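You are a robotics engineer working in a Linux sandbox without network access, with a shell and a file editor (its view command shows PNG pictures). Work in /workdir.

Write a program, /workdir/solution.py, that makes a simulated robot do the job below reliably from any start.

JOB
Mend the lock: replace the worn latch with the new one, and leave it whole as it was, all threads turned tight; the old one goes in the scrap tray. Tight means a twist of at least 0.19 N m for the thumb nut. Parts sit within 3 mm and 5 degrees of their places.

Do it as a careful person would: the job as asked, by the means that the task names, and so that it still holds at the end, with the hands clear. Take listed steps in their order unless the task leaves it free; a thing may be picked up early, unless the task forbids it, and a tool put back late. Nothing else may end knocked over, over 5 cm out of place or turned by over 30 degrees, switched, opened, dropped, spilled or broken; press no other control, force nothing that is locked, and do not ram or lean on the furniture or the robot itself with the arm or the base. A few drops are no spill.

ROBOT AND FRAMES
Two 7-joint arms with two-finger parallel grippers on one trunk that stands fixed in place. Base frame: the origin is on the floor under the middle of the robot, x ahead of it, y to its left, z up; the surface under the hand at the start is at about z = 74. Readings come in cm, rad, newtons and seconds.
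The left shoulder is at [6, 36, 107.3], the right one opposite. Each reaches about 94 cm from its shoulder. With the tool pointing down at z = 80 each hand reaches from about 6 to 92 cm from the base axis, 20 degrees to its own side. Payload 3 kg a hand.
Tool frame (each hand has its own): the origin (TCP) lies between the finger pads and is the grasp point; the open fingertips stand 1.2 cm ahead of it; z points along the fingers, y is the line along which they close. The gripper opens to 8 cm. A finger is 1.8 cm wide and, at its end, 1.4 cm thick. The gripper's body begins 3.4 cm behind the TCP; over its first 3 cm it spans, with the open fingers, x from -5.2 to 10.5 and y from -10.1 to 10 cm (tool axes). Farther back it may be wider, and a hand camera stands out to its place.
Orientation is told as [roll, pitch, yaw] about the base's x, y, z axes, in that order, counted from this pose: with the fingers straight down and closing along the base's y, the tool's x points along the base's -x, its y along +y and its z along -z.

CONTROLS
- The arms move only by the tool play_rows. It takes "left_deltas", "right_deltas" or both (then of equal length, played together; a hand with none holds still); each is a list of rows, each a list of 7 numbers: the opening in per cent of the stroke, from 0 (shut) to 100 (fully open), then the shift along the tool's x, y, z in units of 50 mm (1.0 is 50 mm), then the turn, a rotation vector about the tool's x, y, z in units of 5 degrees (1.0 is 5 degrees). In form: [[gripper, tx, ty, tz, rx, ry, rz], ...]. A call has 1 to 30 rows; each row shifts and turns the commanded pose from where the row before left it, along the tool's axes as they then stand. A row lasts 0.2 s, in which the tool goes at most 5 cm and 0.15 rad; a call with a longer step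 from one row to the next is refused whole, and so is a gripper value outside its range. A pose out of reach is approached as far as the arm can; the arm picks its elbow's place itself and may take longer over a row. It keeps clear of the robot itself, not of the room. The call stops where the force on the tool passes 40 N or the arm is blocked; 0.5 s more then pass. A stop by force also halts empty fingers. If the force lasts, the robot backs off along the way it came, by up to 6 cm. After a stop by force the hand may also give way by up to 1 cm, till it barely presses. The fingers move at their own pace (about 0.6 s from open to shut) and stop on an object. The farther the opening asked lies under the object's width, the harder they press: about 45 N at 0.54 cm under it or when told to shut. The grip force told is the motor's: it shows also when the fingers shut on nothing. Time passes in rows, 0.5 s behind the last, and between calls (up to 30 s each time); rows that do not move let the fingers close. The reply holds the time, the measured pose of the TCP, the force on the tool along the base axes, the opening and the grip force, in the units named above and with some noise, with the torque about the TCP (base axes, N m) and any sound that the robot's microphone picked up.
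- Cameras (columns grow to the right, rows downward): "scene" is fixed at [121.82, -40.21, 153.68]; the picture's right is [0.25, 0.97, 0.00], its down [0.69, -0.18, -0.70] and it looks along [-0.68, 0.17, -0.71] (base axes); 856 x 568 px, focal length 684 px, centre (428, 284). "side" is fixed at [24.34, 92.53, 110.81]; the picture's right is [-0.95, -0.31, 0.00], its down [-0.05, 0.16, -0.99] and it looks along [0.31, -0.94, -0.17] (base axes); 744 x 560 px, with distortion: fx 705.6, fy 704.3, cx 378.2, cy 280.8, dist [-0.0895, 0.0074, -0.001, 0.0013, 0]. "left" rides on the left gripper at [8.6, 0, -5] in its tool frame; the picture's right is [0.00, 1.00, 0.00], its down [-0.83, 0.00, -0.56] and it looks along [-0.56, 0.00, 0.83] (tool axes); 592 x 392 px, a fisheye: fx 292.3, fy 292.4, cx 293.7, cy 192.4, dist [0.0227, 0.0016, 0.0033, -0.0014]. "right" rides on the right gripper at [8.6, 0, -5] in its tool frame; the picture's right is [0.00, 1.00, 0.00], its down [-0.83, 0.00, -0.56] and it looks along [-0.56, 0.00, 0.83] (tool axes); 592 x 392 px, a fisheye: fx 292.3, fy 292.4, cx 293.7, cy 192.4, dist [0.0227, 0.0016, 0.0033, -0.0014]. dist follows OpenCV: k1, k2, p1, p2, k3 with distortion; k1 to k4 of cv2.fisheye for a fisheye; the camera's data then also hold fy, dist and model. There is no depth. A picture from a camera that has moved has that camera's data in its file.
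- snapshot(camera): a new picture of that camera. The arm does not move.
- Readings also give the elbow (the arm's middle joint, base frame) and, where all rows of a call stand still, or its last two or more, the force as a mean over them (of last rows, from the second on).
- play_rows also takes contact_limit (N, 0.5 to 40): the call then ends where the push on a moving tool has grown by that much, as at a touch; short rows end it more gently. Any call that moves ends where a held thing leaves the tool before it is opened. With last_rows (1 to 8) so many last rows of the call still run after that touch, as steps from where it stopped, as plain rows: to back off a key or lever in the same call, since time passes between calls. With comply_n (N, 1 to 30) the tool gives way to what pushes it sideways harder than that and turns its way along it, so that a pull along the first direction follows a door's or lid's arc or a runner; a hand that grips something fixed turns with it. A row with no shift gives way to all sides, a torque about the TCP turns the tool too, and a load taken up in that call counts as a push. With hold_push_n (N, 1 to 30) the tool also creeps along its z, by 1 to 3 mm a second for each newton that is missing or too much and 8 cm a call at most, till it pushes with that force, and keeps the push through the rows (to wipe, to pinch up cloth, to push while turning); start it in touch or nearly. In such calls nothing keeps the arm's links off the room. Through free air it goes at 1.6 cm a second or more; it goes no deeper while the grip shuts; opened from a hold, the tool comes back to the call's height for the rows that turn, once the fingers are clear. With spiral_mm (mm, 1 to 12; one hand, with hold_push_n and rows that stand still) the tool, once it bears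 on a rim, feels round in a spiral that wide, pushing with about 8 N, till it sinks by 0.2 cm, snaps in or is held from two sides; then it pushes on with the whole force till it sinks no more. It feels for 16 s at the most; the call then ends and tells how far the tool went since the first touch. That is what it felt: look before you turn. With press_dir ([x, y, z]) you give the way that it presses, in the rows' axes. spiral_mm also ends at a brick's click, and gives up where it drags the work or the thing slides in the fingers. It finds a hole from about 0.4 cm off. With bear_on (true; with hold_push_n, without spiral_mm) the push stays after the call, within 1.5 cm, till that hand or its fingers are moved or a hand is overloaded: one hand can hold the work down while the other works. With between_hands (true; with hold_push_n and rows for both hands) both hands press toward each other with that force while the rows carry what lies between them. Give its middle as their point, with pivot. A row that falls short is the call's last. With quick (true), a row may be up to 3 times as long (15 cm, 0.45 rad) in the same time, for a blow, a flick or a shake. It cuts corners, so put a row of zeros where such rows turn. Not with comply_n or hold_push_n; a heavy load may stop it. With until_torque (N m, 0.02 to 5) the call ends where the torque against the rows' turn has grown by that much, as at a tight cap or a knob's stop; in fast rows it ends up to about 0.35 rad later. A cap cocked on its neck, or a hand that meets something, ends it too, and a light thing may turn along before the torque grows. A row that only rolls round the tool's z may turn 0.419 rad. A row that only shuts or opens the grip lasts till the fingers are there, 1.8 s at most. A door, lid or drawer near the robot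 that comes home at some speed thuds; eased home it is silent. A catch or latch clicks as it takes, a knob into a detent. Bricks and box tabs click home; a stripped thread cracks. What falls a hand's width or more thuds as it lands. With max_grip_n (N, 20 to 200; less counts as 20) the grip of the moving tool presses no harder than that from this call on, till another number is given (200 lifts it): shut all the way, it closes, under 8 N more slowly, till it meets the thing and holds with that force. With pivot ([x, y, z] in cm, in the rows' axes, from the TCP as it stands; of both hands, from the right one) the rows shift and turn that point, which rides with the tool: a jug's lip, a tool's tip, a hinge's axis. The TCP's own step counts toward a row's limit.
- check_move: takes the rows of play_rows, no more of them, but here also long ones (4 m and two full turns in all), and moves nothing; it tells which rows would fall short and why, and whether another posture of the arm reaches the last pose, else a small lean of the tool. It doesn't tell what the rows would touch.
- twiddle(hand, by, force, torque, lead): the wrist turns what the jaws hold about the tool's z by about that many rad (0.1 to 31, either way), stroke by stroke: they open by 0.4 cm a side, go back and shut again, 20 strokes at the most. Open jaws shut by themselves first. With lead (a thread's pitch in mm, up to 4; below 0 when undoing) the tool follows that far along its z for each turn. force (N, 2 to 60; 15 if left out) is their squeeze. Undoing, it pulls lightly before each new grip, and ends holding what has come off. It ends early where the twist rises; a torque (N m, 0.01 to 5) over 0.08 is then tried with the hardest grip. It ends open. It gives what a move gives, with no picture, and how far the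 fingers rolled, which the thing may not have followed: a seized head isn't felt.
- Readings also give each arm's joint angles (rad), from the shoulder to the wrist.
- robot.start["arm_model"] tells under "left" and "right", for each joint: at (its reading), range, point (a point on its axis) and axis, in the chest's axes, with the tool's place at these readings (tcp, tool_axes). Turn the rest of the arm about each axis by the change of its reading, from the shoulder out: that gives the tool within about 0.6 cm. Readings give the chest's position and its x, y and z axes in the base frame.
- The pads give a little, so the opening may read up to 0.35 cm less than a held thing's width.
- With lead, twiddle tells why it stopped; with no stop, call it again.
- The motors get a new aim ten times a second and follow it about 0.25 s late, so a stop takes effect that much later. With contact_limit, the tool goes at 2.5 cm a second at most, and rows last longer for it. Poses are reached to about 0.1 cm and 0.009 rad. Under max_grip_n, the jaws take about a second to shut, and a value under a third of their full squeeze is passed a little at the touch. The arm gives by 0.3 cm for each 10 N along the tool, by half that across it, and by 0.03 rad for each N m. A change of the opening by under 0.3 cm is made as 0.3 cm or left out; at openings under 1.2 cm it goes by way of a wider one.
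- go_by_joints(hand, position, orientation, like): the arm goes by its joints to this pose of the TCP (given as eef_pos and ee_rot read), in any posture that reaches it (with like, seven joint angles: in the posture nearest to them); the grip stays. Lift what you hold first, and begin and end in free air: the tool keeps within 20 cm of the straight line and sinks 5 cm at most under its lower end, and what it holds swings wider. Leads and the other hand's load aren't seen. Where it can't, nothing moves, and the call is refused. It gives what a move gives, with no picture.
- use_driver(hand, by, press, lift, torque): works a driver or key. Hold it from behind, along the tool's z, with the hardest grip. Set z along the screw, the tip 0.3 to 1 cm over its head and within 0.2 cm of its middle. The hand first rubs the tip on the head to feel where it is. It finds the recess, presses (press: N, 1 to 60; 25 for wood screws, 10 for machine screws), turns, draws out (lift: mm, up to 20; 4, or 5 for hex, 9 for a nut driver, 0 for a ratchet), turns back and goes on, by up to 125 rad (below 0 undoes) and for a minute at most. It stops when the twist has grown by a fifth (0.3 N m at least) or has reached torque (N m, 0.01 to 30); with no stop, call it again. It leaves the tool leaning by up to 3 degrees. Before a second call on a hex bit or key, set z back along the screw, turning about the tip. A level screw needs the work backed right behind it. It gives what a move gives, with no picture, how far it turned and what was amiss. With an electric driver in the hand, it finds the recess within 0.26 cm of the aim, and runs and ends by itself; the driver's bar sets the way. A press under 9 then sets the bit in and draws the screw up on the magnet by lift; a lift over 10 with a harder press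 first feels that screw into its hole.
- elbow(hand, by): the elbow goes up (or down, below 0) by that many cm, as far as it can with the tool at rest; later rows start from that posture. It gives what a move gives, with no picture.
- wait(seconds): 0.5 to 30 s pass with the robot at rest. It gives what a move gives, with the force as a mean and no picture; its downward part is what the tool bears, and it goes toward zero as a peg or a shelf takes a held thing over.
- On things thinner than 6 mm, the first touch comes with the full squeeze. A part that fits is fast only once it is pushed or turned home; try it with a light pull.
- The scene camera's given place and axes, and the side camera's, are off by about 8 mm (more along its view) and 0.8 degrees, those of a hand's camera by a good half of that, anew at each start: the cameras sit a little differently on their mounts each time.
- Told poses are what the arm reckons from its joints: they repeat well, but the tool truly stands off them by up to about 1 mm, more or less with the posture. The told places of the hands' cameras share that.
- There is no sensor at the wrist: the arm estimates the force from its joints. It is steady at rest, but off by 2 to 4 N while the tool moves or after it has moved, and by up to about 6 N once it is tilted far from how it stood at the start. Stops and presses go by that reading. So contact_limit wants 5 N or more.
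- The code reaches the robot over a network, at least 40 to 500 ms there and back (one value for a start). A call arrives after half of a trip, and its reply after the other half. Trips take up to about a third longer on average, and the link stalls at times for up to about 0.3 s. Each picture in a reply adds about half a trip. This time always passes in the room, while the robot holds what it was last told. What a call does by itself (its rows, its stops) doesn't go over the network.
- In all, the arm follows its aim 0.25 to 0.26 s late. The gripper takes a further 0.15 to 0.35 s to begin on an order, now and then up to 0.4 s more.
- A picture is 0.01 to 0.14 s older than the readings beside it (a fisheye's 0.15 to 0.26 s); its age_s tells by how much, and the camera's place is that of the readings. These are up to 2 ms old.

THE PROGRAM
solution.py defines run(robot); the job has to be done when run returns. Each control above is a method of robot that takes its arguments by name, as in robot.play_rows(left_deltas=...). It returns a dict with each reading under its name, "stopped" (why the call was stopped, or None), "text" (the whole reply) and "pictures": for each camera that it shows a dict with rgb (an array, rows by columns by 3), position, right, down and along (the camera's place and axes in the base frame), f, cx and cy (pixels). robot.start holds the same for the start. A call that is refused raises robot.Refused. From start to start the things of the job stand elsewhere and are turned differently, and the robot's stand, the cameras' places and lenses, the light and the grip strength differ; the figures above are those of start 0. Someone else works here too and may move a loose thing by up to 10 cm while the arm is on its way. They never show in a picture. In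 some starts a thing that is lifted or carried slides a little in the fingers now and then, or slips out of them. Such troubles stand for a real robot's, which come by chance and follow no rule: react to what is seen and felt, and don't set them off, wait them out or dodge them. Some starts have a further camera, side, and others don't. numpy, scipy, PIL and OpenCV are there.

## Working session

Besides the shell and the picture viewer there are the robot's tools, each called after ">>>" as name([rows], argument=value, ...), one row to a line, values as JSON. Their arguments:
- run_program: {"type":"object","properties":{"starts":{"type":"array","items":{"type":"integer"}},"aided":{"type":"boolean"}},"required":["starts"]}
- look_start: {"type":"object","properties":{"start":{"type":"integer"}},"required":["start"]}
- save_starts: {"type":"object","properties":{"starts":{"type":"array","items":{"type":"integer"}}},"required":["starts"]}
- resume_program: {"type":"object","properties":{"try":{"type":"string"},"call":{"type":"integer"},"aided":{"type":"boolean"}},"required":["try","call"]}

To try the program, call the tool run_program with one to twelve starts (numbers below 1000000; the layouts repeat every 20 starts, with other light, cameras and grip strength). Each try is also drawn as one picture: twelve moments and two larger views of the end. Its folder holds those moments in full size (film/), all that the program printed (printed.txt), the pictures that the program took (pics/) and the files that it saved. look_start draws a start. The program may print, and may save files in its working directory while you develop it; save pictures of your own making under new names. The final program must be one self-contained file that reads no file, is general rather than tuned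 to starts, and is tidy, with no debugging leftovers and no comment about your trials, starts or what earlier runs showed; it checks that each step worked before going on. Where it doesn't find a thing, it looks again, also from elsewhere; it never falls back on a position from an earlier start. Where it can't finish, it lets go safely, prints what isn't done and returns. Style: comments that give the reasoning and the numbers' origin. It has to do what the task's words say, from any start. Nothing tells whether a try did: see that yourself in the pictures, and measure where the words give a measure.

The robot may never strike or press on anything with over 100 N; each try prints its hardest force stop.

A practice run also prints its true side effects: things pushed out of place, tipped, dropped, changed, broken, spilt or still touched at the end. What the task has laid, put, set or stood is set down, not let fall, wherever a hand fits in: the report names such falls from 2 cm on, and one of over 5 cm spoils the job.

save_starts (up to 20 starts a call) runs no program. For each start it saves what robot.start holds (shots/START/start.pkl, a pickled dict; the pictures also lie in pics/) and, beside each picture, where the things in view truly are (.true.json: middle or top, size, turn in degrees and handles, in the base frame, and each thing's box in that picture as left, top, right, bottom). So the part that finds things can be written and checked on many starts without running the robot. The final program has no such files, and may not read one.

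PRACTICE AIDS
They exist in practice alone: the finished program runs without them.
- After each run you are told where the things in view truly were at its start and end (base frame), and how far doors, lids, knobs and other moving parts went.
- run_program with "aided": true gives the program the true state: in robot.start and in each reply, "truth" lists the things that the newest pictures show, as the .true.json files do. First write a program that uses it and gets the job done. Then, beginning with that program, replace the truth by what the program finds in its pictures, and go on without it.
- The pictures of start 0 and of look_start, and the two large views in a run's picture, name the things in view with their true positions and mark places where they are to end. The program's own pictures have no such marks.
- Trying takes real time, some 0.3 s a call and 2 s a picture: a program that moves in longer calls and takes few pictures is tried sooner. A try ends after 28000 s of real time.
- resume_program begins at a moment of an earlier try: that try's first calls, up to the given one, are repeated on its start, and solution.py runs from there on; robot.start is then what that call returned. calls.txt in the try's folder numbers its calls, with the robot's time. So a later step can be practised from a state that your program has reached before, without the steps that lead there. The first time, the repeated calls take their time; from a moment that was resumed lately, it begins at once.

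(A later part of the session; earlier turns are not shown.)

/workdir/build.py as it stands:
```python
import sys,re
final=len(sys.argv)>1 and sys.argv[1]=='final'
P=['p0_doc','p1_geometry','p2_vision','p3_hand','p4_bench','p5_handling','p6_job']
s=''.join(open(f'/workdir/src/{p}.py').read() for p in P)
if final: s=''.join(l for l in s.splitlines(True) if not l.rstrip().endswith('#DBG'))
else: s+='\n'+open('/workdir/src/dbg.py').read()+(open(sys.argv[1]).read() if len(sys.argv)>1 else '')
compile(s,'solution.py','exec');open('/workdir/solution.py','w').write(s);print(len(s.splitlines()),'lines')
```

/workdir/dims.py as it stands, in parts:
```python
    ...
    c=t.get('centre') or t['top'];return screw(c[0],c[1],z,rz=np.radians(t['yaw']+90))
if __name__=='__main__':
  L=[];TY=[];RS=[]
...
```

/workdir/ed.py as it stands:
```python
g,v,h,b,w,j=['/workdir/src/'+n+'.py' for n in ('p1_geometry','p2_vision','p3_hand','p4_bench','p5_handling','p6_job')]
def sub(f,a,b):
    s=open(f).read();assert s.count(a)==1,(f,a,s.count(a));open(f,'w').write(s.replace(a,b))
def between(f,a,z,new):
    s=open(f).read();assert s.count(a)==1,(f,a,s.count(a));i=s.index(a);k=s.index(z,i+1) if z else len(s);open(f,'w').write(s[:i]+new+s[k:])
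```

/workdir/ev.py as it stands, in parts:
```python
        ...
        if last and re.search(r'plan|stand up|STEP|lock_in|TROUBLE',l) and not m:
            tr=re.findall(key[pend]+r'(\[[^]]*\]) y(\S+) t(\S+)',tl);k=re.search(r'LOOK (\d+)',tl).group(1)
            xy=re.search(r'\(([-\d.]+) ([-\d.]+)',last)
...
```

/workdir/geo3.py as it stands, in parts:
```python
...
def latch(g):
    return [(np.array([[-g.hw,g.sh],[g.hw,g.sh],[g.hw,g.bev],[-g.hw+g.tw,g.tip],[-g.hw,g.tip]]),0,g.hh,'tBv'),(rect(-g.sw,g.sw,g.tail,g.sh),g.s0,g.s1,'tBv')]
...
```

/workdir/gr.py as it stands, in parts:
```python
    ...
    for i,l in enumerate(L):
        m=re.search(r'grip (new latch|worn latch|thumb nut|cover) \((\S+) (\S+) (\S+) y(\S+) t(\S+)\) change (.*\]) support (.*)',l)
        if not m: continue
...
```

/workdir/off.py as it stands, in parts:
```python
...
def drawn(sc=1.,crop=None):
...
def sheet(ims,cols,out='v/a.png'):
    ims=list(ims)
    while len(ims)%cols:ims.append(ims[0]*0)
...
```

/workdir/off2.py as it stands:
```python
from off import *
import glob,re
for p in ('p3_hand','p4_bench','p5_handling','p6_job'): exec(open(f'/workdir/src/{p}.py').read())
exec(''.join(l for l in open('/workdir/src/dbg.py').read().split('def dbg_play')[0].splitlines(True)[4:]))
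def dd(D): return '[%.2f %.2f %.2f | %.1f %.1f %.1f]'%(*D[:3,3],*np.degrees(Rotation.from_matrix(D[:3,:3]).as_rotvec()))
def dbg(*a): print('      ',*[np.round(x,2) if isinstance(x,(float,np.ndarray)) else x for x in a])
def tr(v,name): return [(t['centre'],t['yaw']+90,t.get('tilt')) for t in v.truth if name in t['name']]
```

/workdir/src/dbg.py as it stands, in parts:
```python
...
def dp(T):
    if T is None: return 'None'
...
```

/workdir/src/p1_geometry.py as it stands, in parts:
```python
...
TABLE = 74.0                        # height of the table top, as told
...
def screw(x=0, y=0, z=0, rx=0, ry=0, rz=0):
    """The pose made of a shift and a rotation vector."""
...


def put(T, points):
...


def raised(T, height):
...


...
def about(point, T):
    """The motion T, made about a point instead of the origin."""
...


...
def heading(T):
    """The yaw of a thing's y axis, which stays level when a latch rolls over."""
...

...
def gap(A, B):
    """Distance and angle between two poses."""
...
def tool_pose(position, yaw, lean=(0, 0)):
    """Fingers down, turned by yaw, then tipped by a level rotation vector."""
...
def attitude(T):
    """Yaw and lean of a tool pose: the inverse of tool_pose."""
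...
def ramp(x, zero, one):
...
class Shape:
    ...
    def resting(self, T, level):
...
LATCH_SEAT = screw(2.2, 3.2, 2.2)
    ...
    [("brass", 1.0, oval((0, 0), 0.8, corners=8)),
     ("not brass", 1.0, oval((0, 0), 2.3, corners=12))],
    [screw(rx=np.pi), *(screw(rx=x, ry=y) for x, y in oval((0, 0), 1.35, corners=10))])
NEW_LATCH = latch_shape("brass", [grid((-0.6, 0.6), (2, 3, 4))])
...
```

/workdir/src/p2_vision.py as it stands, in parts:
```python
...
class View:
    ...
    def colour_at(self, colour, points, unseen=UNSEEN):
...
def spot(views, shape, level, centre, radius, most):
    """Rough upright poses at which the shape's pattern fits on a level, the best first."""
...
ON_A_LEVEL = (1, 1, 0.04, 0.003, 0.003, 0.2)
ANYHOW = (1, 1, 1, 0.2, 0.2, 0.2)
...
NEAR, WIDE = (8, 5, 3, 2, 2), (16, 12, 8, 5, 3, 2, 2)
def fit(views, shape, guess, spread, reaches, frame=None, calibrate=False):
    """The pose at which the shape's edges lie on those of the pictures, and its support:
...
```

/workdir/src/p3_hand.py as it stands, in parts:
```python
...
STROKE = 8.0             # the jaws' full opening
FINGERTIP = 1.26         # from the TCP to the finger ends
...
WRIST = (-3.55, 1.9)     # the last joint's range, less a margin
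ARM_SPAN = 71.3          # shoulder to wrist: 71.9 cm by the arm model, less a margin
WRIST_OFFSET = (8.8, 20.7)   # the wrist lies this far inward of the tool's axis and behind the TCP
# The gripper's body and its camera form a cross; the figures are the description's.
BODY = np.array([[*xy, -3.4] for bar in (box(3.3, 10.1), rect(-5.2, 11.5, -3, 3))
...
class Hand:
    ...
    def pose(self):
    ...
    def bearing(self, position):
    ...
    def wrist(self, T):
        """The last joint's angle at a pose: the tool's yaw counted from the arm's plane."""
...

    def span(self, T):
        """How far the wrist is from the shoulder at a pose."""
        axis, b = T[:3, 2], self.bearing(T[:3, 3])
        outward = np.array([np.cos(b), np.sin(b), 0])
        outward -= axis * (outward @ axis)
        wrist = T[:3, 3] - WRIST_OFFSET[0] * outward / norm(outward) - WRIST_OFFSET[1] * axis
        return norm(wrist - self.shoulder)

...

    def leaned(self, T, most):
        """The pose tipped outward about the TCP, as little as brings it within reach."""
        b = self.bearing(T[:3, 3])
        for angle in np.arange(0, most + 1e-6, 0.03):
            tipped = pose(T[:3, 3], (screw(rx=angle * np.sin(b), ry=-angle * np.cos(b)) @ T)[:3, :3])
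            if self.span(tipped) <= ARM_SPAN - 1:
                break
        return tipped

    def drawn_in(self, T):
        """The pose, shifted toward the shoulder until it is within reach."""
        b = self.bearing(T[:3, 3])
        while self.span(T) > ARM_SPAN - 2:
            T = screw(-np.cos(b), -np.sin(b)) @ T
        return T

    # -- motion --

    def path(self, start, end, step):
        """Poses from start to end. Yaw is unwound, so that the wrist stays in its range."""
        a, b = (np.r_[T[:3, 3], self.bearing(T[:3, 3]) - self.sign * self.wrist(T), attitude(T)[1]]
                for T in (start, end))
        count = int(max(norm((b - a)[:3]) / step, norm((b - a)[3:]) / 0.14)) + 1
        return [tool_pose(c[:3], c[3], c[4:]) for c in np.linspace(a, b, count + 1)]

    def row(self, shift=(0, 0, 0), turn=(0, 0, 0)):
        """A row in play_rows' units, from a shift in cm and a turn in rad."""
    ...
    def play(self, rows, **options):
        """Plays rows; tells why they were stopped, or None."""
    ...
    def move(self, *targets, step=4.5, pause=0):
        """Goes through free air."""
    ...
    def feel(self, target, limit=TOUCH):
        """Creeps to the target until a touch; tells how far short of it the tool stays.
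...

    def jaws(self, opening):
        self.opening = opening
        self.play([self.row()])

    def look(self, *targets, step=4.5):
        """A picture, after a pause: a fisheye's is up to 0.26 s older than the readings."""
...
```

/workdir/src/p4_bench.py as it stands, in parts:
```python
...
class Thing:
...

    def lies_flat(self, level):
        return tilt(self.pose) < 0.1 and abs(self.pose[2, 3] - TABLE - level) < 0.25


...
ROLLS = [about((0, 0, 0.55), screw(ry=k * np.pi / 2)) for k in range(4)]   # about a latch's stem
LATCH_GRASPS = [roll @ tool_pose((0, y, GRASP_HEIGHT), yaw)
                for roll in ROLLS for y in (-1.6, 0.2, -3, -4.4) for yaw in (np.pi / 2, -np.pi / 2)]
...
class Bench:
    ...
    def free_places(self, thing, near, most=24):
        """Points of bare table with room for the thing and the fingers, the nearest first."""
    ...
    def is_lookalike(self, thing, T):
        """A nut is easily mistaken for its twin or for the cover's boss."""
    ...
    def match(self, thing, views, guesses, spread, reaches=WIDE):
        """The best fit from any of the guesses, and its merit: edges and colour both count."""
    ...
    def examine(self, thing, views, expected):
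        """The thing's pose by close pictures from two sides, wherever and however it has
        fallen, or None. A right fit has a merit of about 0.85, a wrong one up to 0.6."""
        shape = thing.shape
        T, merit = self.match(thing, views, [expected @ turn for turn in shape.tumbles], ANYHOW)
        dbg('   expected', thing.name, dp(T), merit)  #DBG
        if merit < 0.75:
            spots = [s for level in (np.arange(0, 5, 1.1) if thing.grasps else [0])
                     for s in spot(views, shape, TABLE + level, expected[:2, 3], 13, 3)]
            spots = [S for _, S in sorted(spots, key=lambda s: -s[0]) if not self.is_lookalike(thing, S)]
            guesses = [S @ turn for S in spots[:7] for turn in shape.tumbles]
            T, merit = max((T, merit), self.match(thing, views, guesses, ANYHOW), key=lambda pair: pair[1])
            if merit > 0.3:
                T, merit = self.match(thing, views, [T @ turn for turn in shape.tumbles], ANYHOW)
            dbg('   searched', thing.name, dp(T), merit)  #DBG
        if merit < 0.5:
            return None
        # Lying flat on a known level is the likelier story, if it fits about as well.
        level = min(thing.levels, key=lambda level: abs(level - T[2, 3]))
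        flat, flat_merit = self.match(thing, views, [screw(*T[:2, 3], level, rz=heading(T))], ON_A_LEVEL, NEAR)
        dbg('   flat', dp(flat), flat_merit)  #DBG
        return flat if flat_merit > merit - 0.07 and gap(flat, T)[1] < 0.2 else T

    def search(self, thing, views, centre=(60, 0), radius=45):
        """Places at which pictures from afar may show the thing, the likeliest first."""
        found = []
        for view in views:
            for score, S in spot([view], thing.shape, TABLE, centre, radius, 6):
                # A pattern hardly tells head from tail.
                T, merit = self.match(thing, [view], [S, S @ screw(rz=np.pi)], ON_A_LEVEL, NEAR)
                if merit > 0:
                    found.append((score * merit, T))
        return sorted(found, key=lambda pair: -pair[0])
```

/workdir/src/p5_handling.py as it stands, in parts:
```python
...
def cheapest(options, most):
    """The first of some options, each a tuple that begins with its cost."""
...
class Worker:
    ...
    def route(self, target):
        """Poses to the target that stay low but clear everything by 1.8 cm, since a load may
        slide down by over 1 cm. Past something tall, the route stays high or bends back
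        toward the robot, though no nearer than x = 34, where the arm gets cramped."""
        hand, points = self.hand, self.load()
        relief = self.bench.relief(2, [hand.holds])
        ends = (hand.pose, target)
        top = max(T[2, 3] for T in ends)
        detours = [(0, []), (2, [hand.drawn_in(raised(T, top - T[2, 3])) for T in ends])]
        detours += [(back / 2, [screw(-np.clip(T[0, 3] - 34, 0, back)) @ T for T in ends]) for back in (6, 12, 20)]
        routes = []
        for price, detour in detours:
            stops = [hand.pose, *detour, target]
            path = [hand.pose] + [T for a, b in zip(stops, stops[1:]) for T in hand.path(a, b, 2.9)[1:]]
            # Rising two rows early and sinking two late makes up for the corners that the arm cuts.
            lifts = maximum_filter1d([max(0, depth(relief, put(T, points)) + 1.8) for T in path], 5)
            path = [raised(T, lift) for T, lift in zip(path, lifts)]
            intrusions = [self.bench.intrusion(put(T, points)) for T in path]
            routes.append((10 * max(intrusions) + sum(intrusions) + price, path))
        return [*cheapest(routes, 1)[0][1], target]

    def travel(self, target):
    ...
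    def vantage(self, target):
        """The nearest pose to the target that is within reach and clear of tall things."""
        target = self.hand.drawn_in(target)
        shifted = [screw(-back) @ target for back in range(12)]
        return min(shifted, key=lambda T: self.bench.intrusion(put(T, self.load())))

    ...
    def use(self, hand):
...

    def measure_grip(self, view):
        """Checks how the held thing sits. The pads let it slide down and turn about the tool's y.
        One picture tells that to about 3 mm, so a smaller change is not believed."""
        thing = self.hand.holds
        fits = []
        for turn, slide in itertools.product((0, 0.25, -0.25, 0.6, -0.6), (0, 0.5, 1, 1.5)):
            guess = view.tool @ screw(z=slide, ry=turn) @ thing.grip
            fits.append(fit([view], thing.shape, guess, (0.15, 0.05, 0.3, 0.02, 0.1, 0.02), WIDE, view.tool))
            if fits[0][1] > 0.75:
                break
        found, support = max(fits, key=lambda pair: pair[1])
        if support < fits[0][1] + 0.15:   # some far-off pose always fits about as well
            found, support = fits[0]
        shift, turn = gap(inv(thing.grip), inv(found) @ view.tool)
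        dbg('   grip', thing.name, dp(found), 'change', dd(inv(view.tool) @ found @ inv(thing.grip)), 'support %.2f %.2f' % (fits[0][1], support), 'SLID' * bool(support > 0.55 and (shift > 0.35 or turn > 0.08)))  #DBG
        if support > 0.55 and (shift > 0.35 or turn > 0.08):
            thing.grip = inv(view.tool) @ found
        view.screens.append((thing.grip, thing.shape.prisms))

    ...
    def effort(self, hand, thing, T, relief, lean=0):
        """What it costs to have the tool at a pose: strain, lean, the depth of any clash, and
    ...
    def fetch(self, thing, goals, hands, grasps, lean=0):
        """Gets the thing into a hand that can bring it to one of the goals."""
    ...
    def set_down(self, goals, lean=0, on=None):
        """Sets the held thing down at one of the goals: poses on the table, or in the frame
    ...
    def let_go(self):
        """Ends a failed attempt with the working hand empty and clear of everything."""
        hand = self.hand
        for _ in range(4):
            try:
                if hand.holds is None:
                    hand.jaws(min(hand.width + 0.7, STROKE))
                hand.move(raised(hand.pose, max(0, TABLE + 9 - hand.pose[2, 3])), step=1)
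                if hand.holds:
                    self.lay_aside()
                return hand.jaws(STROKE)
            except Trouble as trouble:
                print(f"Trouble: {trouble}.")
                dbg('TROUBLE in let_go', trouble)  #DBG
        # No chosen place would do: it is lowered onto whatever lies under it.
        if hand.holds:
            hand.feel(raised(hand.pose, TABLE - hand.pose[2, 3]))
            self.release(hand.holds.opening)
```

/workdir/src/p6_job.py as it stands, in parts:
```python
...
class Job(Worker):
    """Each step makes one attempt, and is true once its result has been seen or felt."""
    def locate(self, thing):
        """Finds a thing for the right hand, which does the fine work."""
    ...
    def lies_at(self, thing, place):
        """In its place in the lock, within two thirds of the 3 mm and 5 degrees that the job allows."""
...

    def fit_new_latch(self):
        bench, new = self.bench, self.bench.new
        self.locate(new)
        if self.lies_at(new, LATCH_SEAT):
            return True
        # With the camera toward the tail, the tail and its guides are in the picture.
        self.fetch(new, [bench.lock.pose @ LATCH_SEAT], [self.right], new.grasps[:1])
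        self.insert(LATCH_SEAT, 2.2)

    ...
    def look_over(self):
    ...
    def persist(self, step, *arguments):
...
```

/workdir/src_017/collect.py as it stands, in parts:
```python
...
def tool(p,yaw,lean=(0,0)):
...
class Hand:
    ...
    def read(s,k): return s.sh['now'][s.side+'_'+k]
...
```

View /workdir/v/a.png

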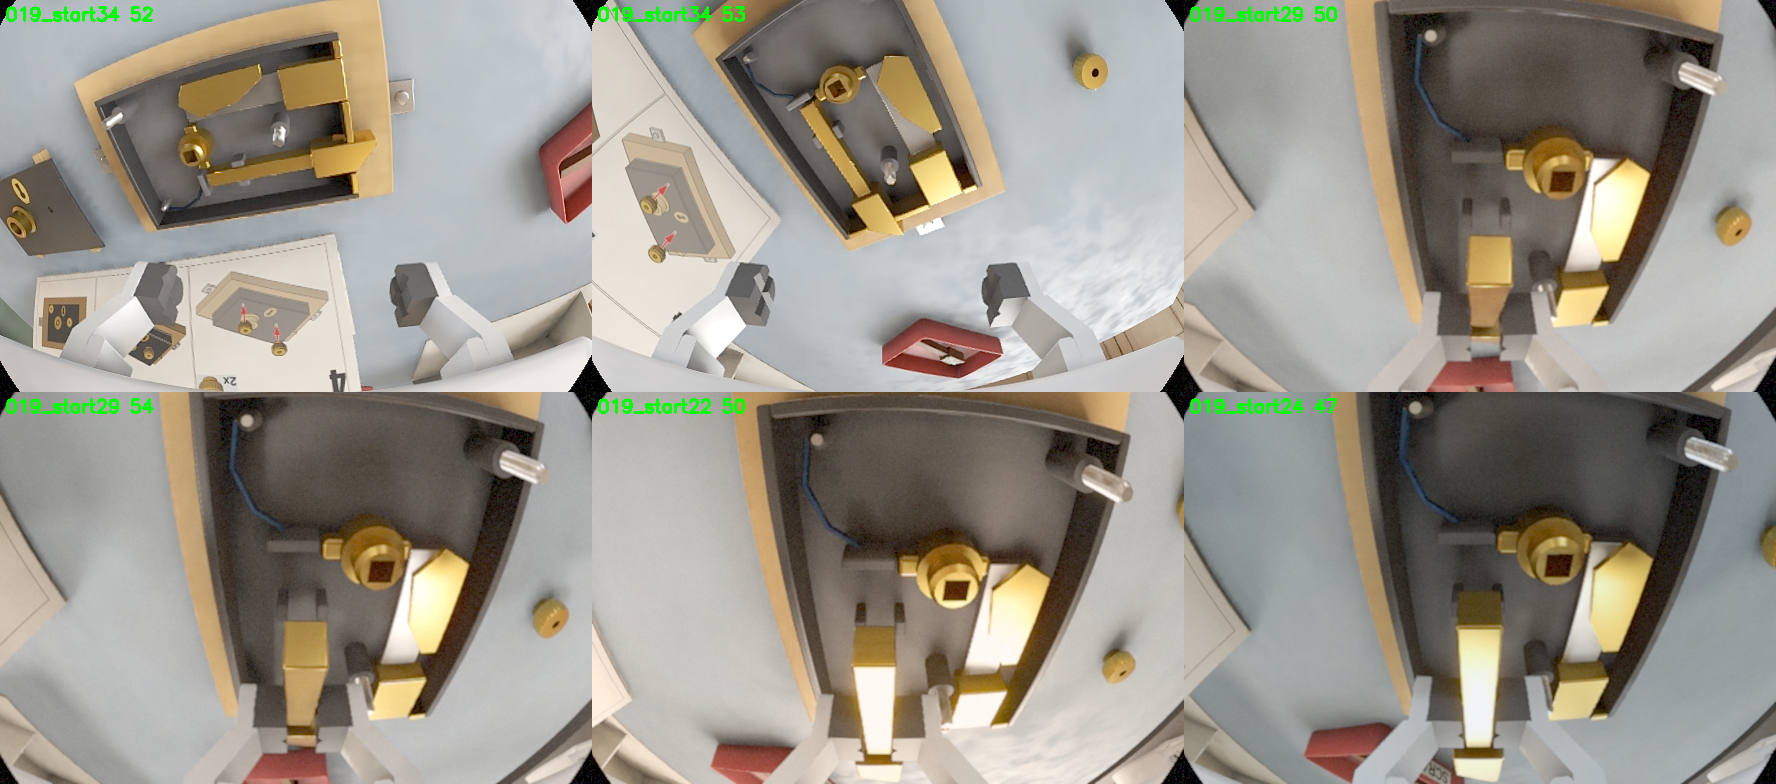

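```bash
cd /workdir && cat > gr2.py <<'E'
from off2 import *
cases=[]
for f in sorted(glob.glob('runs/01[789]_start*/log.txt')):
    L=open(f).read().split('\n')
    for i,l in enumerate(L):
        if 'grip new latch' in l and i+1<len(L) and 'lock_in' in L[i+1]:
            k=int(re.search(r'LOOK (\d+)',next(x for x in L[i::-1] if 'LOOK' in x))[1]);cases.append((f[:-8],k))
def truegrip(v):
    c,y,t=tr(v,'new latch')[0];c=put(inv(v.tool),c);return c,t
if __name__=='__main__':
  for d,k in cases:
    v=look(d,k)
    if not tr(v,'new latch'):continue
    c,t=truegrip(v);G=inv(LATCH_GRASPS[0]);fits=[]
    if t<4 and len(sys.argv)<2 and np.random.rand()<.7: continue
    for turn,slide in itertools.product((0,.25,-.25,.6,-.6),(0,.5,1,1.5)):
        T,s=fit([v],NEW_LATCH,v.tool@screw(z=slide,ry=turn)@G,(0.15,0.05,0.3,0.02,0.1,0.02),WIDE,v.tool)
        ins=v.colour_at('brass',put(T,[[0,y,z] for y in (-5.35,-5,-4.5,-4,-3) for z in (.15,.55,.95)]),np.nan)
        out=v.colour_at('not brass',put(T,[[x,-5.7,-.2] for x in (-.3,0,.3)]),np.nan)
        D=inv(v.tool)@T@inv(G);fits.append((s,np.nanmean(ins),np.nanmean(out),np.degrees(Rotation.from_matrix(D[:3,:3]).as_rotvec()[1]),D[0,3],D[2,3],norm(put(inv(v.tool)@T,NEW_LATCH.centre)-c)))
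    F=np.array(fits);print(d[5:],k,'true t',t,'centre in tool',c.round(2),'nominal',put(G,NEW_LATCH.centre))
    print('    first',F[0].round(2))
    seen=[]
    for r in F[np.argsort(-F[:,0])]:
        if all(abs(r[3]-q)>3 for q in seen) and len(seen)<3: print('         ',r.round(2));seen.append(r[3])
E
time python3 gr2.py 2>&1 | grep -v Warn | head -120
```

```text
017_start0 29 true t 6 centre in tool [-1.55 -0.01  0.57] nominal [-1.6   0.    0.64]
    first [ 0.62  0.96  1.   -1.61 -0.03 -0.03  0.1 ]
          [  0.65   0.95   1.   -33.84   0.05   0.13   0.8 ]
          [ 0.62  0.96  1.   -1.61 -0.03 -0.03  0.1 ]
          [ 0.62  1.    1.   -6.91 -0.11 -0.22  0.41]
017_start0 30 true t 8 centre in tool [-1.59 -0.01  0.55] nominal [-1.6   0.    0.64]
    first [ 0.78  0.97  1.   -1.58 -0.03 -0.04  0.06]
          [ 0.78  0.97  1.   -1.58 -0.03 -0.04  0.06]
          [ 0.69  1.    0.   37.29  0.04  1.13  2.2 ]
          [ 0.68  0.89  1.   -6.77 -0.09 -0.23  0.37]
017_start1 37 true t 1 centre in tool [-1.68 -0.03  0.49] nominal [-1.6   0.    0.64]
    first [ 0.76  0.96  1.   -4.2  -0.02 -0.05  0.03]
          [ 0.76  0.96  1.   -4.2  -0.02 -0.05  0.03]
          [ 0.73  1.    1.   -9.78 -0.1  -0.23  0.38]
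          [ 0.59  0.99  1.    9.11 -0.02  0.63  1.03]
017_start10 33 true t 0 centre in tool [-1.55  0.01  0.54] nominal [-1.6   0.    0.64]
    first [ 0.77  0.96  1.   -0.81 -0.02 -0.05  0.08]
          [ 0.77  0.96  1.   -0.81 -0.02 -0.05  0.08]
          [ 0.66  0.96  1.   -8.44 -0.07 -0.1   0.31]
          [  0.61   0.97   1.   -33.93   0.04   0.12   0.78]
017_start6 33 true t 0 centre in tool [-1.56 -0.08  0.58] nominal [-1.6   0.    0.64]
    first [ 0.82  0.99  1.   -1.07 -0.02  0.    0.11]
          [ 0.82  0.99  1.   -1.07 -0.02  0.    0.11]
          [  0.68   1.     1.   -37.97  -0.11   0.26   0.83]
          [ 0.6   1.    1.   10.54 -0.02  0.63  0.98]
017_start7 37 true t 0 centre in tool [-1.53 -0.04  0.53] nominal [-1.6   0.    0.64]
    first [ 0.75  0.98  1.   -0.69 -0.04 -0.14  0.14]
          [ 0.75  0.98  1.   -0.69 -0.04 -0.14  0.14]
          [ 0.64  0.95  0.33 35.03 -0.   -0.03  1.06]
          [ 0.53  1.    1.   11.75 -0.    0.51  0.93]
017_start8 31 true t 0 centre in tool [-1.56  0.04  0.59] nominal [-1.6   0.    0.64]
    first [ 0.64  0.96  1.    0.3  -0.02 -0.11  0.09]
          [ 0.84  0.97  1.   -8.04 -0.06 -0.16  0.38]
          [ 0.65  0.96  1.    6.31 -0.04  0.3   0.53]
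          [ 0.64  0.96  1.    0.3  -0.02 -0.11  0.09]
017_start8 32 true t 6 centre in tool [-1.53  0.08  0.64] nominal [-1.6   0.    0.64]
    first [ 0.84  0.95  1.   -0.63  0.01 -0.07  0.14]
          [ 0.84  0.95  1.   -0.63  0.01 -0.07  0.14]
          [ 0.65  0.98  1.    3.43 -0.04  0.23  0.34]
          [ 0.65  0.98  1.   11.12 -0.02  0.51  0.81]
018_start11 65 true t 5 centre in tool [-1.55 -0.08  0.73] nominal [-1.6   0.    0.64]
    first [ 0.73  0.97  1.    3.61 -0.02  0.    0.08]
          [  0.82   0.96   1.   -35.93  -0.01  -0.02   1.19]
          [ 0.73  0.97  1.    3.61 -0.02  0.    0.08]
          [  0.59   0.8    1.   -12.22  -0.04   0.38   0.22]
018_start11 71 true t 0 centre in tool [-1.57 -0.1   0.67] nominal [-1.6   0.    0.64]
    first [ 0.79  0.67  1.   -0.34 -0.04 -0.09  0.17]
          [ 0.81  0.67  1.   -0.66 -0.1  -0.03  0.18]
          [  0.74   0.8    1.   -35.6    0.     0.01   1.07]
          [ 0.58  0.83  1.   12.46  0.02  0.58  0.91]
018_start16 60 true t 1 centre in tool [-1.52  0.09  0.57] nominal [-1.6   0.    0.64]
    first [ 0.73  0.86  1.    0.01 -0.03 -0.05  0.15]
          [ 0.73  0.86  1.    0.01 -0.03 -0.05  0.15]
          [  0.68   0.92   1.   -37.38  -0.    -0.01   1.06]
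          [ 0.63  0.93  1.   12.26 -0.06  0.84  1.24]
018_start18 77 true t 0 centre in tool [-1.62 -0.01  0.66] nominal [-1.6   0.    0.64]
    first [ 0.76  1.    1.   -0.   -0.02 -0.09  0.11]
          [ 0.83  1.    1.   -0.32 -0.07 -0.04  0.1 ]
          [  0.62   1.     1.   -35.24   0.02   0.05   1.01]
          [ 0.53  1.    1.   11.28 -0.02  0.53  0.82]
019_start22 50 true t 7 centre in tool [-1.61 -0.01  0.82] nominal [-1.6   0.    0.64]
    first [ 0.93  0.77  1.    6.04 -0.11 -0.08  0.1 ]
          [ 0.93  0.77  1.    6.04 -0.11 -0.08  0.1 ]
          [ 0.82  0.53  0.   39.44  0.07  0.92  1.82]
          [ 0.69  0.81  1.   11.47 -0.01  0.11  0.28]
019_start24 47 true t 4 centre in tool [-1.56 -0.02  0.68] nominal [-1.6   0.    0.64]
    first [ 0.87  0.64  1.    3.4  -0.04 -0.02  0.06]
          [ 0.87  0.64  1.    3.4  -0.04 -0.02  0.06]
          [  0.59   0.8    1.   -35.39  -0.    -0.02   1.11]
          [ 0.57  0.71  1.   13.41 -0.03  0.55  0.87]
019_start29 46 true t 0 centre in tool [-1.73 -0.05  0.67] nominal [-1.6   0.    0.64]
    first [ 0.78  0.98  1.   -0.5  -0.05 -0.07  0.15]
          [ 0.78  0.98  1.   -0.5  -0.05 -0.07  0.15]
          [  0.64   0.8    1.   -10.19   0.01   0.44   0.14]
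          [  0.6    1.     1.   -36.65  -0.01  -0.02   1.14]
019_start29 50 true t 23 centre in tool [-1.51  0.02  1.77] nominal [-1.6   0.    0.64]
    first [0.53 0.64 1.   2.56 0.   0.11 0.96]
          [ 0.74  1.    1.   37.02  0.04  1.42  1.3 ]
          [ 0.65  0.86  1.   28.09 -0.17  0.81  0.42]
          [ 0.56  0.62  1.    2.39 -0.05  0.17  0.9 ]
019_start29 54 true t 19 centre in tool [-1.63  0.02  1.61] nominal [-1.6   0.    0.64]
    first [0.48 0.67 1.   1.73 0.05 0.23 0.7 ]
          [ 0.57  0.83  1.   16.   -0.02 -0.05  0.66]
          [ 0.55  0.73  0.   27.96 -0.08  0.32  0.44]
          [  0.52   0.7    1.   -11.69  -0.08  -0.33   1.65]
019_start29 59 true t 1 centre in tool [-1.57 -0.01  0.59] nominal [-1.6   0.    0.64]
    first [ 0.87  0.99  1.   -0.95 -0.02 -0.05  0.06]
          [ 0.87  0.99  1.   -0.95 -0.02 -0.05  0.06]
          [  0.67   1.     1.   -36.13   0.02   0.06   0.96]
          [ 0.58  1.    0.09 35.91 -0.03  1.37  2.31]
019_start35 42 true t 0 centre in tool [-1.6  -0.03  0.66] nominal [-1.6   0.    0.64]
    first [ 0.76  0.97  1.   -0.92 -0.02  0.06  0.04]
          [ 0.96  0.98  1.   -1.34 -0.09  0.13  0.13]
          [ 0.68  0.94  1.   -5.92 -0.09 -0.12  0.35]
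          [  0.67   0.85   1.   -32.65   0.08   0.21   0.78]
019_start37 47 true t 0 centre in tool [-1.43 -0.03  0.72] nominal [-1.6   0.    0.64]
    first [ 0.8   1.    1.   -1.08  0.03  0.04  0.18]
          [ 0.8   1.    1.   -1.08  0.03  0.04  0.18]
          [  0.68   1.     1.   -36.65  -0.07   0.36   0.85]
          [ 0.64  1.    1.   -6.32 -0.09 -0.13  0.5 ]
019_start38 55 true t 3 centre in tool [-1.61 -0.08  0.64] nominal [-1.6   0.    0.64]
    first [ 0.84  0.98  1.    2.17 -0.07 -0.07  0.09]
          [ 0.84  0.98  1.    2.17 -0.07 -0.07  0.09]
          [ 0.59  0.99  1.   13.97 -0.    0.54  0.93]
          [  0.46   0.87   1.   -14.57  -0.06   0.32   0.21]
019_start39 47 true t 4 centre in tool [-1.59 -0.03  0.79] nominal [-1.6   0.    0.64]
    first [ 0.71  0.86  1.    2.84 -0.07  0.03  0.06]
          [ 0.71  0.86  1.    2.84 -0.07  0.03  0.06]
          [  0.59   0.81   1.   -34.82   0.01   0.03   1.16]
          [ 0.58  0.76  1.   -6.53  0.03  0.52  0.19]
real	0m9.449s
user	0m9.151s
sys	0m0.217s
```

```bash
cd /workdir && grep -B22 "expected new latch (71.49" runs/019_start34/log.txt | cut -c1-200 | grep -v LOOK | tail -16; grep -h -A4 "expected new latch" runs/01[89]_start*/log.txt | grep "flat.* 76\.[12]" -B2 | grep -v "^--" | cut -c1-100 | awk '{printf "%s %s; ", $2,$NF} /flat/{print ""}'; cat > t1.py <<'E'
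from off2 import *
V=[look('runs/019_start34',k) for k in (52,53)]
for g in (screw(71.2,-7.6,76.2),screw(71.2,-7.8,76.2),screw(71.35,-7.8,76.2,rx=.07)):
  for sp,re_ in ((ANYHOW,WIDE),(ANYHOW,NEAR),(ON_A_LEVEL,WIDE),(ON_A_LEVEL,NEAR)):
    T,s=fit(V,NEW_LATCH,g,sp,re_);print(dp(T),round(s,2))
T,s=fit(V,NEW_LATCH,screw(71.2,-7.6,76.2),ON_A_LEVEL,NEAR);sheet(drawn(3,(800,600)),2)
E
python3 t1.py
```

```text
 598.8   #332 r 1  [48.06, 5.43, 75.45] [0.004, -0.004, 2.826] F [0.6, 0.1, 0.3] tz -0.01 w 2.62 0.1 el 124.49 j 2.566 -2.539  
 600.0   #333 r 1  [48.06, 5.43, 75.45] [0.004, -0.004, 2.828] F [0.4, -0.3, 0.3] tz -0.01 w 0.94 44.2 el 124.49 j 2.566 -2.541  
 602.2   #334 r 8 {'contact_limit': 20} [48.08, 5.39, 78.44] [0.004, -0.002, 2.826] F [0.6, -0.5, -3.2] tz -0.22 w 0.94 44.1 el 126.31 j 2.513 -2.515  
 605.7   #335 r 14  [71.34, -9.43, 80.73] [0.003, -0.012, 1.569] F [-0.1, -0.1, -0.7] tz -0.09 w 0.94 43.9 el 117.99 j 2.318 -1.628  
 605.7    grip new latch (71.36 -7.68 79.25 y0.3 t0.7) change [-0.14 -0.02 0.04 | 0.1 -0.2 -0.5] support 0.56 0.90 
 605.7    lock_in (69.12 -10.96 73.94 y0.1 t0.1) 0.925
 607.1   #337 r 1  [71.25, -9.34, 79.76] [-0.002, -0.003, 1.569] F [0.0, -1.1, -0.9] tz 0.01 w 0.94 43.7 el 117.4 j 2.323 -1.625  
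 610.2   #338 r 13 {'contact_limit': 6} [71.26, -9.33, 77.68] [0.003, 0.002, 1.575] F [-0.7, 0.0, -0.5] tz -0.08 w 0.94 43.6 el 116.1 j 2.34 -1.63 STOP stopped in row 12 (right hand): the force on the
 611.5   #339 r 3 {'contact_limit': 6} [71.28, -9.33, 77.63] [0.002, -0.003, 1.576] F [-0.8, -0.2, 0.7] tz 0.04 w 0.94 44.6 el 116.1 j 2.342 -1.637 STOP stopped in row 3 (right hand): the force on the
 611.5    work in 0.028 [-0.025, 0.013]
 612.8   #340 r 1  [71.28, -9.33, 77.63] [0.0, -0.003, 1.576] F [-0.7, 0.0, 0.7] tz 0.03 w 1.65 0.1 el 116.1 j 2.342 -1.637  
 614.8   #341 r 7  [71.3, -9.34, 81.56] [0.002, -0.003, 1.576] F [1.4, -0.4, -1.3] tz -0.15 w 1.65 0.0 el 118.3 j 2.299 -1.628  
 616.4   #342 r 1  [71.28, -9.35, 81.58] [0.002, -0.003, 1.576] F [1.5, -0.3, -1.4] tz -0.14 w 7.94 0.0 el 118.3 j 2.299 -1.628  
 621.7   #343 r 23  [70.78, -7.66, 87.96] [0.003, 0.003, -0.194] F [-0.7, -0.8, 0.1] tz -0.06 w 7.94 0.1 el 118.0 j 2.023 0.112  
 625.3   #345 r 14  [69.07, -8.17, 88.03] [-0.004, 0.004, 1.107] F [0.2, 0.4, -0.5] tz -0.17 w 7.94 0.1 el 121.49 j 2.152 -1.152  
 625.3    expected new latch (71.49 -7.57 75.89 y2.3 t4.2) 0.662
expected 0.857; flat 0.854; 
expected 0.794; flat 0.766; 
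expected 0.765; flat 0.841; 
expected 0.787; flat 0.736; 
expected 0.759; flat 0.822; 
expected 0.801; flat 0.802; 
expected 0.835; flat 0.78; 
expected 0.784; flat 0.72; 
expected 0.799; flat 0.689; 
expected 0.708; searched 0.721; flat 0.64; 
expected 0.737; searched 0.739; flat 0.667; 
expected 0.683; searched 0.683; flat 0.644; 
expected 0.762; flat 0.777; 
expected 0.662; searched 0.661; flat 0.3; 
expected 0.708; searched 0.884; flat 0.877; 
expected 0.737; searched 0.746; flat 0.777; 
expected 0.8; flat 0.822; 
expected 0.778; flat 0.758; 
expected 0.806; flat 0.796; 
expected 0.805; flat 0.821; 
(71.58 -7.68 76.11 y0.2 t9.8) 0.55
(71.35 -7.68 76.16 y0.7 t0.1) 0.87
(71.34 -7.69 76.19 y0.6 t0.0) 0.88
(71.34 -7.69 76.19 y0.6 t0.0) 0.88
(71.66 -7.68 76.16 y-0.1 t13.9) 0.52
(71.35 -7.68 76.16 y0.7 t0.1) 0.87
(71.34 -7.69 76.19 y0.6 t0.0) 0.88
(71.34 -7.69 76.19 y0.6 t0.0) 0.88
(71.65 -7.79 76.45 y-1.2 t15.6) 0.49
(71.35 -7.68 76.16 y0.7 t0.2) 0.87
(71.33 -7.67 76.20 y2.2 t4.0) 0.79
(71.33 -7.67 76.20 y2.2 t4.0) 0.79
```

View /workdir/v/a.png

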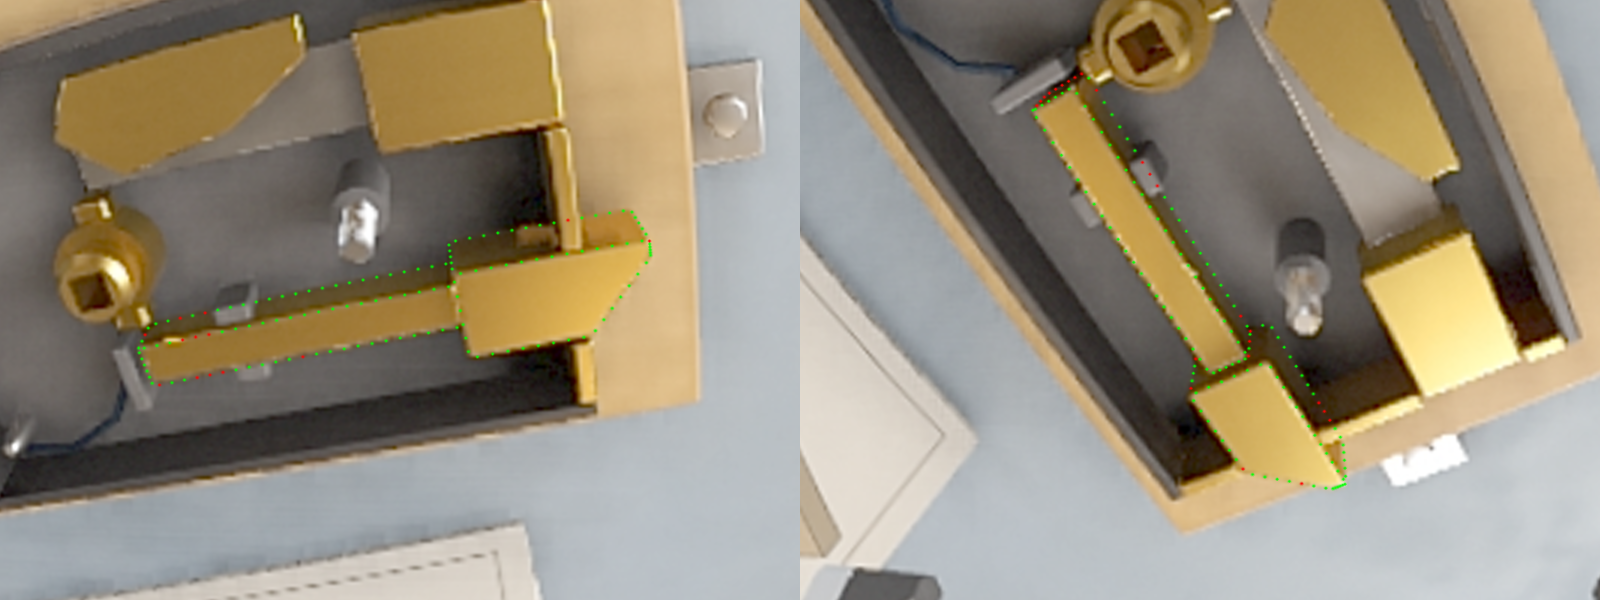

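```bash
cd /workdir && python3 - <<'E'
from ed import *
sub(b,'''    def lies_flat(self, level):''','''    def flattened(self, T):
        """The pose with the same middle and heading that lies flat on the nearest level."""
        level, middle = min(self.levels, key=lambda level: abs(level - T[2, 3])), self.shape.centre
        return screw(*put(T, middle)[:2], level, rz=heading(T)) @ screw(*-middle[:2])

    def lies_flat(self, level):''')
between(b,'        T, merit = self.match(thing, views, [expected @ turn for turn in shape.tumbles], ANYHOW)','    def search(','''
        def best(*matches):
            return max(matches, key=lambda match: match[1])

        def flat_near(T):
            return best(*(self.match(thing, views, [thing.flattened(T)], ON_A_LEVEL, reach) for reach in (NEAR, WIDE)))

        def tumbled_near(poses):
            return self.match(thing, views, [T @ turn for T in poses for turn in shape.tumbles], ANYHOW)

        T, merit = best(flat_near(expected), tumbled_near([expected]))
        dbg('   expected', thing.name, dp(T), merit)  #DBG
        if merit < 0.75:
            spots = [s for level in (np.arange(0, 5, 1.1) if thing.grasps else [0])
                     for s in spot(views, shape, TABLE + level, expected[:2, 3], 13, 3)]
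            spots = [S for _, S in sorted(spots, key=lambda s: -s[0]) if not self.is_lookalike(thing, S)]
            T, merit = best((T, merit), tumbled_near(spots[:7]))
            if merit > 0.3:
                T, merit = best((T, merit), tumbled_near([T]), flat_near(T))
            dbg('   searched', thing.name, dp(T), merit)  #DBG
        if merit < 0.5:
            return None
        # Lying flat on a known level is the likelier story, if it fits about as well.
        flat, flat_merit = flat_near(T)
        dbg('   flat', dp(flat), flat_merit)  #DBG
        return flat if flat_merit > merit - 0.07 and gap(flat, T)[1] < 0.2 else T

''')
between(w,'    def measure_grip(self, view):','        dbg(\'   grip\'','''    def measure_grip(self, view):
        """Checks how the held thing sits. The pads let it slide down and swing down about the
        tool's y. One picture tells that to about 3 mm, so a smaller change is not believed."""
        thing, fits = self.hand.holds, []
        highest = put(view.tool @ thing.grip, thing.shape.centre)[2] + 0.4
        for turn, slide in itertools.product((0, 0.25, -0.25, 0.6, -0.6), (0, 0.5, 1, 1.5)):
            guess = view.tool @ screw(z=slide, ry=turn) @ thing.grip
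            found, support = fit([view], thing.shape, guess, (0.15, 0.05, 0.3, 0.02, 0.1, 0.02), WIDE, view.tool)
            fits.append((found, support * (put(found, thing.shape.centre)[2] < highest)))
            if fits[0][1] > 0.75:
                break
        found, support = max(fits, key=lambda pair: pair[1])
        if support < fits[0][1] + 0.12:   # some far-off pose always fits about as well
            found, support = fits[0]
        shift, turn = gap(inv(thing.grip), inv(found) @ view.tool)
''')
sub(h,'''ARM_SPAN = 71.3          # shoulder to wrist: 71.9 cm by the arm model, less a margin
''','''ARM_SPAN = 71.3          # shoulder to wrist: 71.9 cm by the arm model, less a margin
ARM_FOLD = 22.5          # the same with the elbow fully bent: 21.3 cm, and a margin
''')
between(h,'    def span(self, T):','    def leaned(','''    def arm(self, T):
        """How far out the wrist is from the shoulder at a pose, and how far in a straight line."""
        axis, b = T[:3, 2], self.bearing(T[:3, 3])
        outward = np.array([np.cos(b), np.sin(b), 0])
        outward -= axis * (outward @ axis)
        to_wrist = T[:3, 3] - WRIST_OFFSET[0] * outward / norm(outward) - WRIST_OFFSET[1] * axis - self.shoulder
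        return norm(to_wrist[:2]), norm(to_wrist)

    def strain(self, T):
        """0 for an easy pose, 1 or 2 near a limit, infinite beyond one."""
        angle, (out, span) = self.wrist(T), self.arm(T)
        if span > ARM_SPAN or out < ARM_FOLD or not WRIST[0] < angle < WRIST[1] or norm(attitude(T)[1]) > 0.8:
            return np.inf
        # Pointing far inward or sideways swings the elbow round and the forearm toward the table.
        outward, sideways, _ = put(screw(rz=-self.bearing(T[:3, 3])), T[:3, 2])
        awkward = 6 * (max(0, -outward - 0.42) + max(0, abs(sideways) - 0.45))
        return awkward + max(ramp(min(angle - WRIST[0], WRIST[1] - angle), 0.6, 0),
                             2 * ramp(min(ARM_SPAN - span, out - ARM_FOLD), 4, 0))

''')
sub(h,'if self.span(tipped) <= ARM_SPAN - 1:','if self.arm(tipped)[1] <= ARM_SPAN - 1:')
between(h,'    def drawn_in(self, T):','    # -- motion --','''    def within_reach(self, T, margin=0):
        """The pose, shifted toward the shoulder or away from it until the arm can take it."""
        b = self.bearing(T[:3, 3])
        while self.arm(T)[1] > ARM_SPAN - margin:
            T = screw(-0.5 * np.cos(b), -0.5 * np.sin(b)) @ T
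        while self.arm(T)[0] < ARM_FOLD + margin:
            T = screw(0.5 * np.cos(b), 0.5 * np.sin(b)) @ T
        return T

''')
sub(w,'''toward the robot, though no nearer than x = 34, where the arm gets cramped."""''','''toward the robot, though no nearer than x = 32, to spare the trunk."""''')
sub(w,"[hand.drawn_in(raised(T, top - T[2, 3])) for T in ends]","[raised(T, top - T[2, 3]) for T in ends]")
sub(w,"T[0, 3] - 34","T[0, 3] - 32")
sub(w,"""            path = [hand.pose] + [T for a, b in zip(stops, stops[1:]) for T in hand.path(a, b, 2.9)[1:]]
""","""            path = [hand.pose] + [hand.within_reach(T) for a, b in zip(stops, stops[1:])
                                  for T in hand.path(a, b, 2.9)[1:]]
""")
sub(w,"""        target = self.hand.drawn_in(target)
        shifted = [screw(-back) @ target for back in range(12)]
""","""        shifted = [self.hand.within_reach(screw(-back) @ target, 2) for back in range(12)]
""")
sub(w,"""                hand.move(raised(hand.pose, max(0, TABLE + 9 - hand.pose[2, 3])), step=1)
""","""                hand.move(hand.within_reach(raised(hand.pose, max(0, TABLE + 9 - hand.pose[2, 3]))), step=0.6)
                hand.raise_elbow()
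""")
sub(h,'''    def jaws(self, opening):''','''    def raise_elbow(self):
        """A tool that was tipped far can leave the elbow hanging under the shoulder."""
        if self.latest[self.side + "_elbow"][2] < self.shoulder[2]:
            self.latest.update(self.robot.elbow(hand=self.side, by=25))

    def jaws(self, opening):''')
E
grep -n "drawn_in\|\.span(" src/*.py; python3 build.py; cat ev.py | head -30; cat > t1.py <<'E'
from off2 import *
B=Bench();B.cover.pose=screw(72,-35,75)
for r,ks,g in (('019_start34',(52,53),screw(71.35,-7.8,76.2,rx=.07)),('019_start34',(55,56),screw(71.77,-7.43,75.86,ry=.38))):
    V=[look('runs/'+r,k) for k in ks];print(dp(B.examine(B.new,V,g)))
E
python3 t1.py
```

```text
1576 lines
# after each DROP: truth and what the finder concluded
import sys,re,glob,numpy as np
key={'thumb nut':'thumb','cover':'lock ','worn latch':'worn ','new latch':'new l'}
for d in sorted(glob.glob('runs/%s_*'%sys.argv[1])):
    L=open(d+'/log.txt').read().split('\n');pend=None
    for i,l in enumerate(L):
        m=re.search(r'TROUBLE (?:in let_go )?the (.*) slipped',l)
        if m: pend=m.group(1);looks=0;last='';t0=l[:6]
        if not pend: continue
        if 'LOOK' in l: looks+=1;tl=l
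        if re.search(r'(expected|searched) '+pend+' [(N]',l): last=l[9:].strip().replace(pend+' ','');fl=L[i+1].split()[-1] if 'flat' in L[i+1] else ''
        if last and re.search(r'plan|stand up|STEP|lock_in|TROUBLE',l) and not m:
            tr=re.findall(key[pend]+r'(\[[^]]*\]) y(\S+) t(\S+)',tl);k=re.search(r'LOOK (\d+)',tl).group(1)
            xy=re.search(r'\(([-\d.]+) ([-\d.]+)',last)
            if xy and tr: tr=[min(tr,key=lambda t:np.hypot(*(np.array(eval(t[0])[:2])-[float(xy.group(1)),float(xy.group(2))])))]
            print(d[-7:],t0,pend[:5],'L'+k,'n%d'%looks,*['%s y%s t%s'%t for t in tr],'|',last,fl);pend=None
          expected new latch (71.34 -7.69 76.19 y0.6 t0.0) 0.88
          flat (71.34 -7.69 76.19 y0.6 t0.0) 0.88
(71.34 -7.69 76.19 y0.6 t0.0)
          expected new latch (71.34 -7.68 76.19 y0.7 t0.0) 0.87
          flat (71.34 -7.68 76.19 y0.7 t0.0) 0.88
(71.34 -7.68 76.19 y0.7 t0.0)
```

```bash
cd /workdir && python3 - <<'E'
from ed import *
sub(j,'''    def fit_new_latch(self):
        bench, new = self.bench, self.bench.new
        self.locate(new)
        if self.lies_at(new, LATCH_SEAT):
            return True
''','''    def roll_over(self, latch):
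        """Gives a latch on its side or back a quarter turn toward its underside, which no
        regrasp could: one pad pushes its head near the top and follows the arc about the far
        bottom edge, so that the pad's friction lifts the head instead of holding it down."""
        bench, middle = self.bench, put(latch.pose, (0, 2.8, 0.8))
        axis = put(screw(rz=heading(latch.pose)), (0, 1, 0))
        if np.cross(axis, (0, 0, 1)) @ latch.pose[:3, 2] > 0:
            axis = -axis
        forward = np.cross(axis, (0, 0, 1))
        head = put(latch.pose, latch.shape.prisms[0].corners)
        half = ((head - middle) @ forward).max() * forward
        edge, touch = (*(middle + half)[:2], TABLE), (*(middle - half)[:2], head[:, 2].max() - 0.5)
        # It passes its balance by 50 degrees at the latest.
        arc = [put(about(edge, screw(0, 0, 0, *axis * angle)), touch) for angle in np.linspace(0, 1.15, 9)]
        tcps = np.add([arc[0] - 0.5 * forward, *arc], STROKE / 2 * forward + (0, 0, FINGERTIP))
        relief = bench.relief(2.5, [latch])
        ways = [(max(self.effort(hand, latch, tool_pose(tcp, yaw), relief) for tcp in tcps), hand, yaw)
                for hand in (self.right, self.left) for yaw in heading(latch.pose) + np.pi * np.array([0.5, -0.5])]
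        cost, hand, yaw = cheapest(ways, 1)[0]
        dbg('roll over', dp(latch.pose), cost, hand.side, yaw, tcps[0], tcps[-1])  #DBG
        if cost > 0.8 or head[:, 2].min() > TABLE + 0.25:   # not out in the open
            places = [screw(*place, TABLE, rz=yaw) @ latch.stance for yaw in (0, np.pi / 2, np.pi, -np.pi / 2)
                      for place in bench.free_places(latch, np.array([50, 0]), 4)]
            self.fetch(latch, places, [self.right, self.left], latch.grasps)
            return self.set_down(places)
        self.use(hand)
        path = [tool_pose(tcp, yaw) for tcp in tcps]
        self.travel(raised(path[0], 3))
        hand.feel(path[0])
        hand.move(*path[1:], step=0.4)
        hand.move(raised(hand.pose, 4))

    def fit_new_latch(self):
        bench, new = self.bench, self.bench.new
        self.locate(new)
        if self.lies_at(new, LATCH_SEAT):
            return True
        if new.stance is not ROLLS[0]:
            return self.roll_over(new)
''')
E
cat > x_topple.py <<'E'
def _do(self):
    self.look_over();new=self.bench.new
    def righted():
        self.locate(new)
        dbg('RESULT',dp(new.pose),[i for i,r in enumerate(ROLLS) if r is new.stance])
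        if new.stance is ROLLS[0]: return True
        self.roll_over(new)
    for ang in (1.25,-1.25,1.3):
        self.locate(new)
        goal=screw(48,2,TABLE,rz=np.pi/2)
        self.fetch(new,[goal],[self.right],new.grasps)
        h=self.hand;self.travel(raised(goal@inv(new.grip),11))
        n=10;h.play([h.row(turn=(ang/n,0,0))]*n)
        new.pose=new.shape.resting(h.pose@new.grip,TABLE);h.holds=None;h.jaws(5);h.play([h.row()]*3)
        h.play([h.row(turn=(-ang/n,0,0))]*n);h.jaws(8)
        if ang==1.3:
            self.locate(new)
            if new.stance in (ROLLS[1],ROLLS[3]) if False else any(new.stance is r for r in (ROLLS[1],ROLLS[3])):
                new.pose=new.pose@about((0,0,.81),screw(ry=np.pi));self.roll_over(new)
        self.persist(righted)
Job.do=_do
E
python3 build.py x_topple.py
```

```text
1631 lines
```

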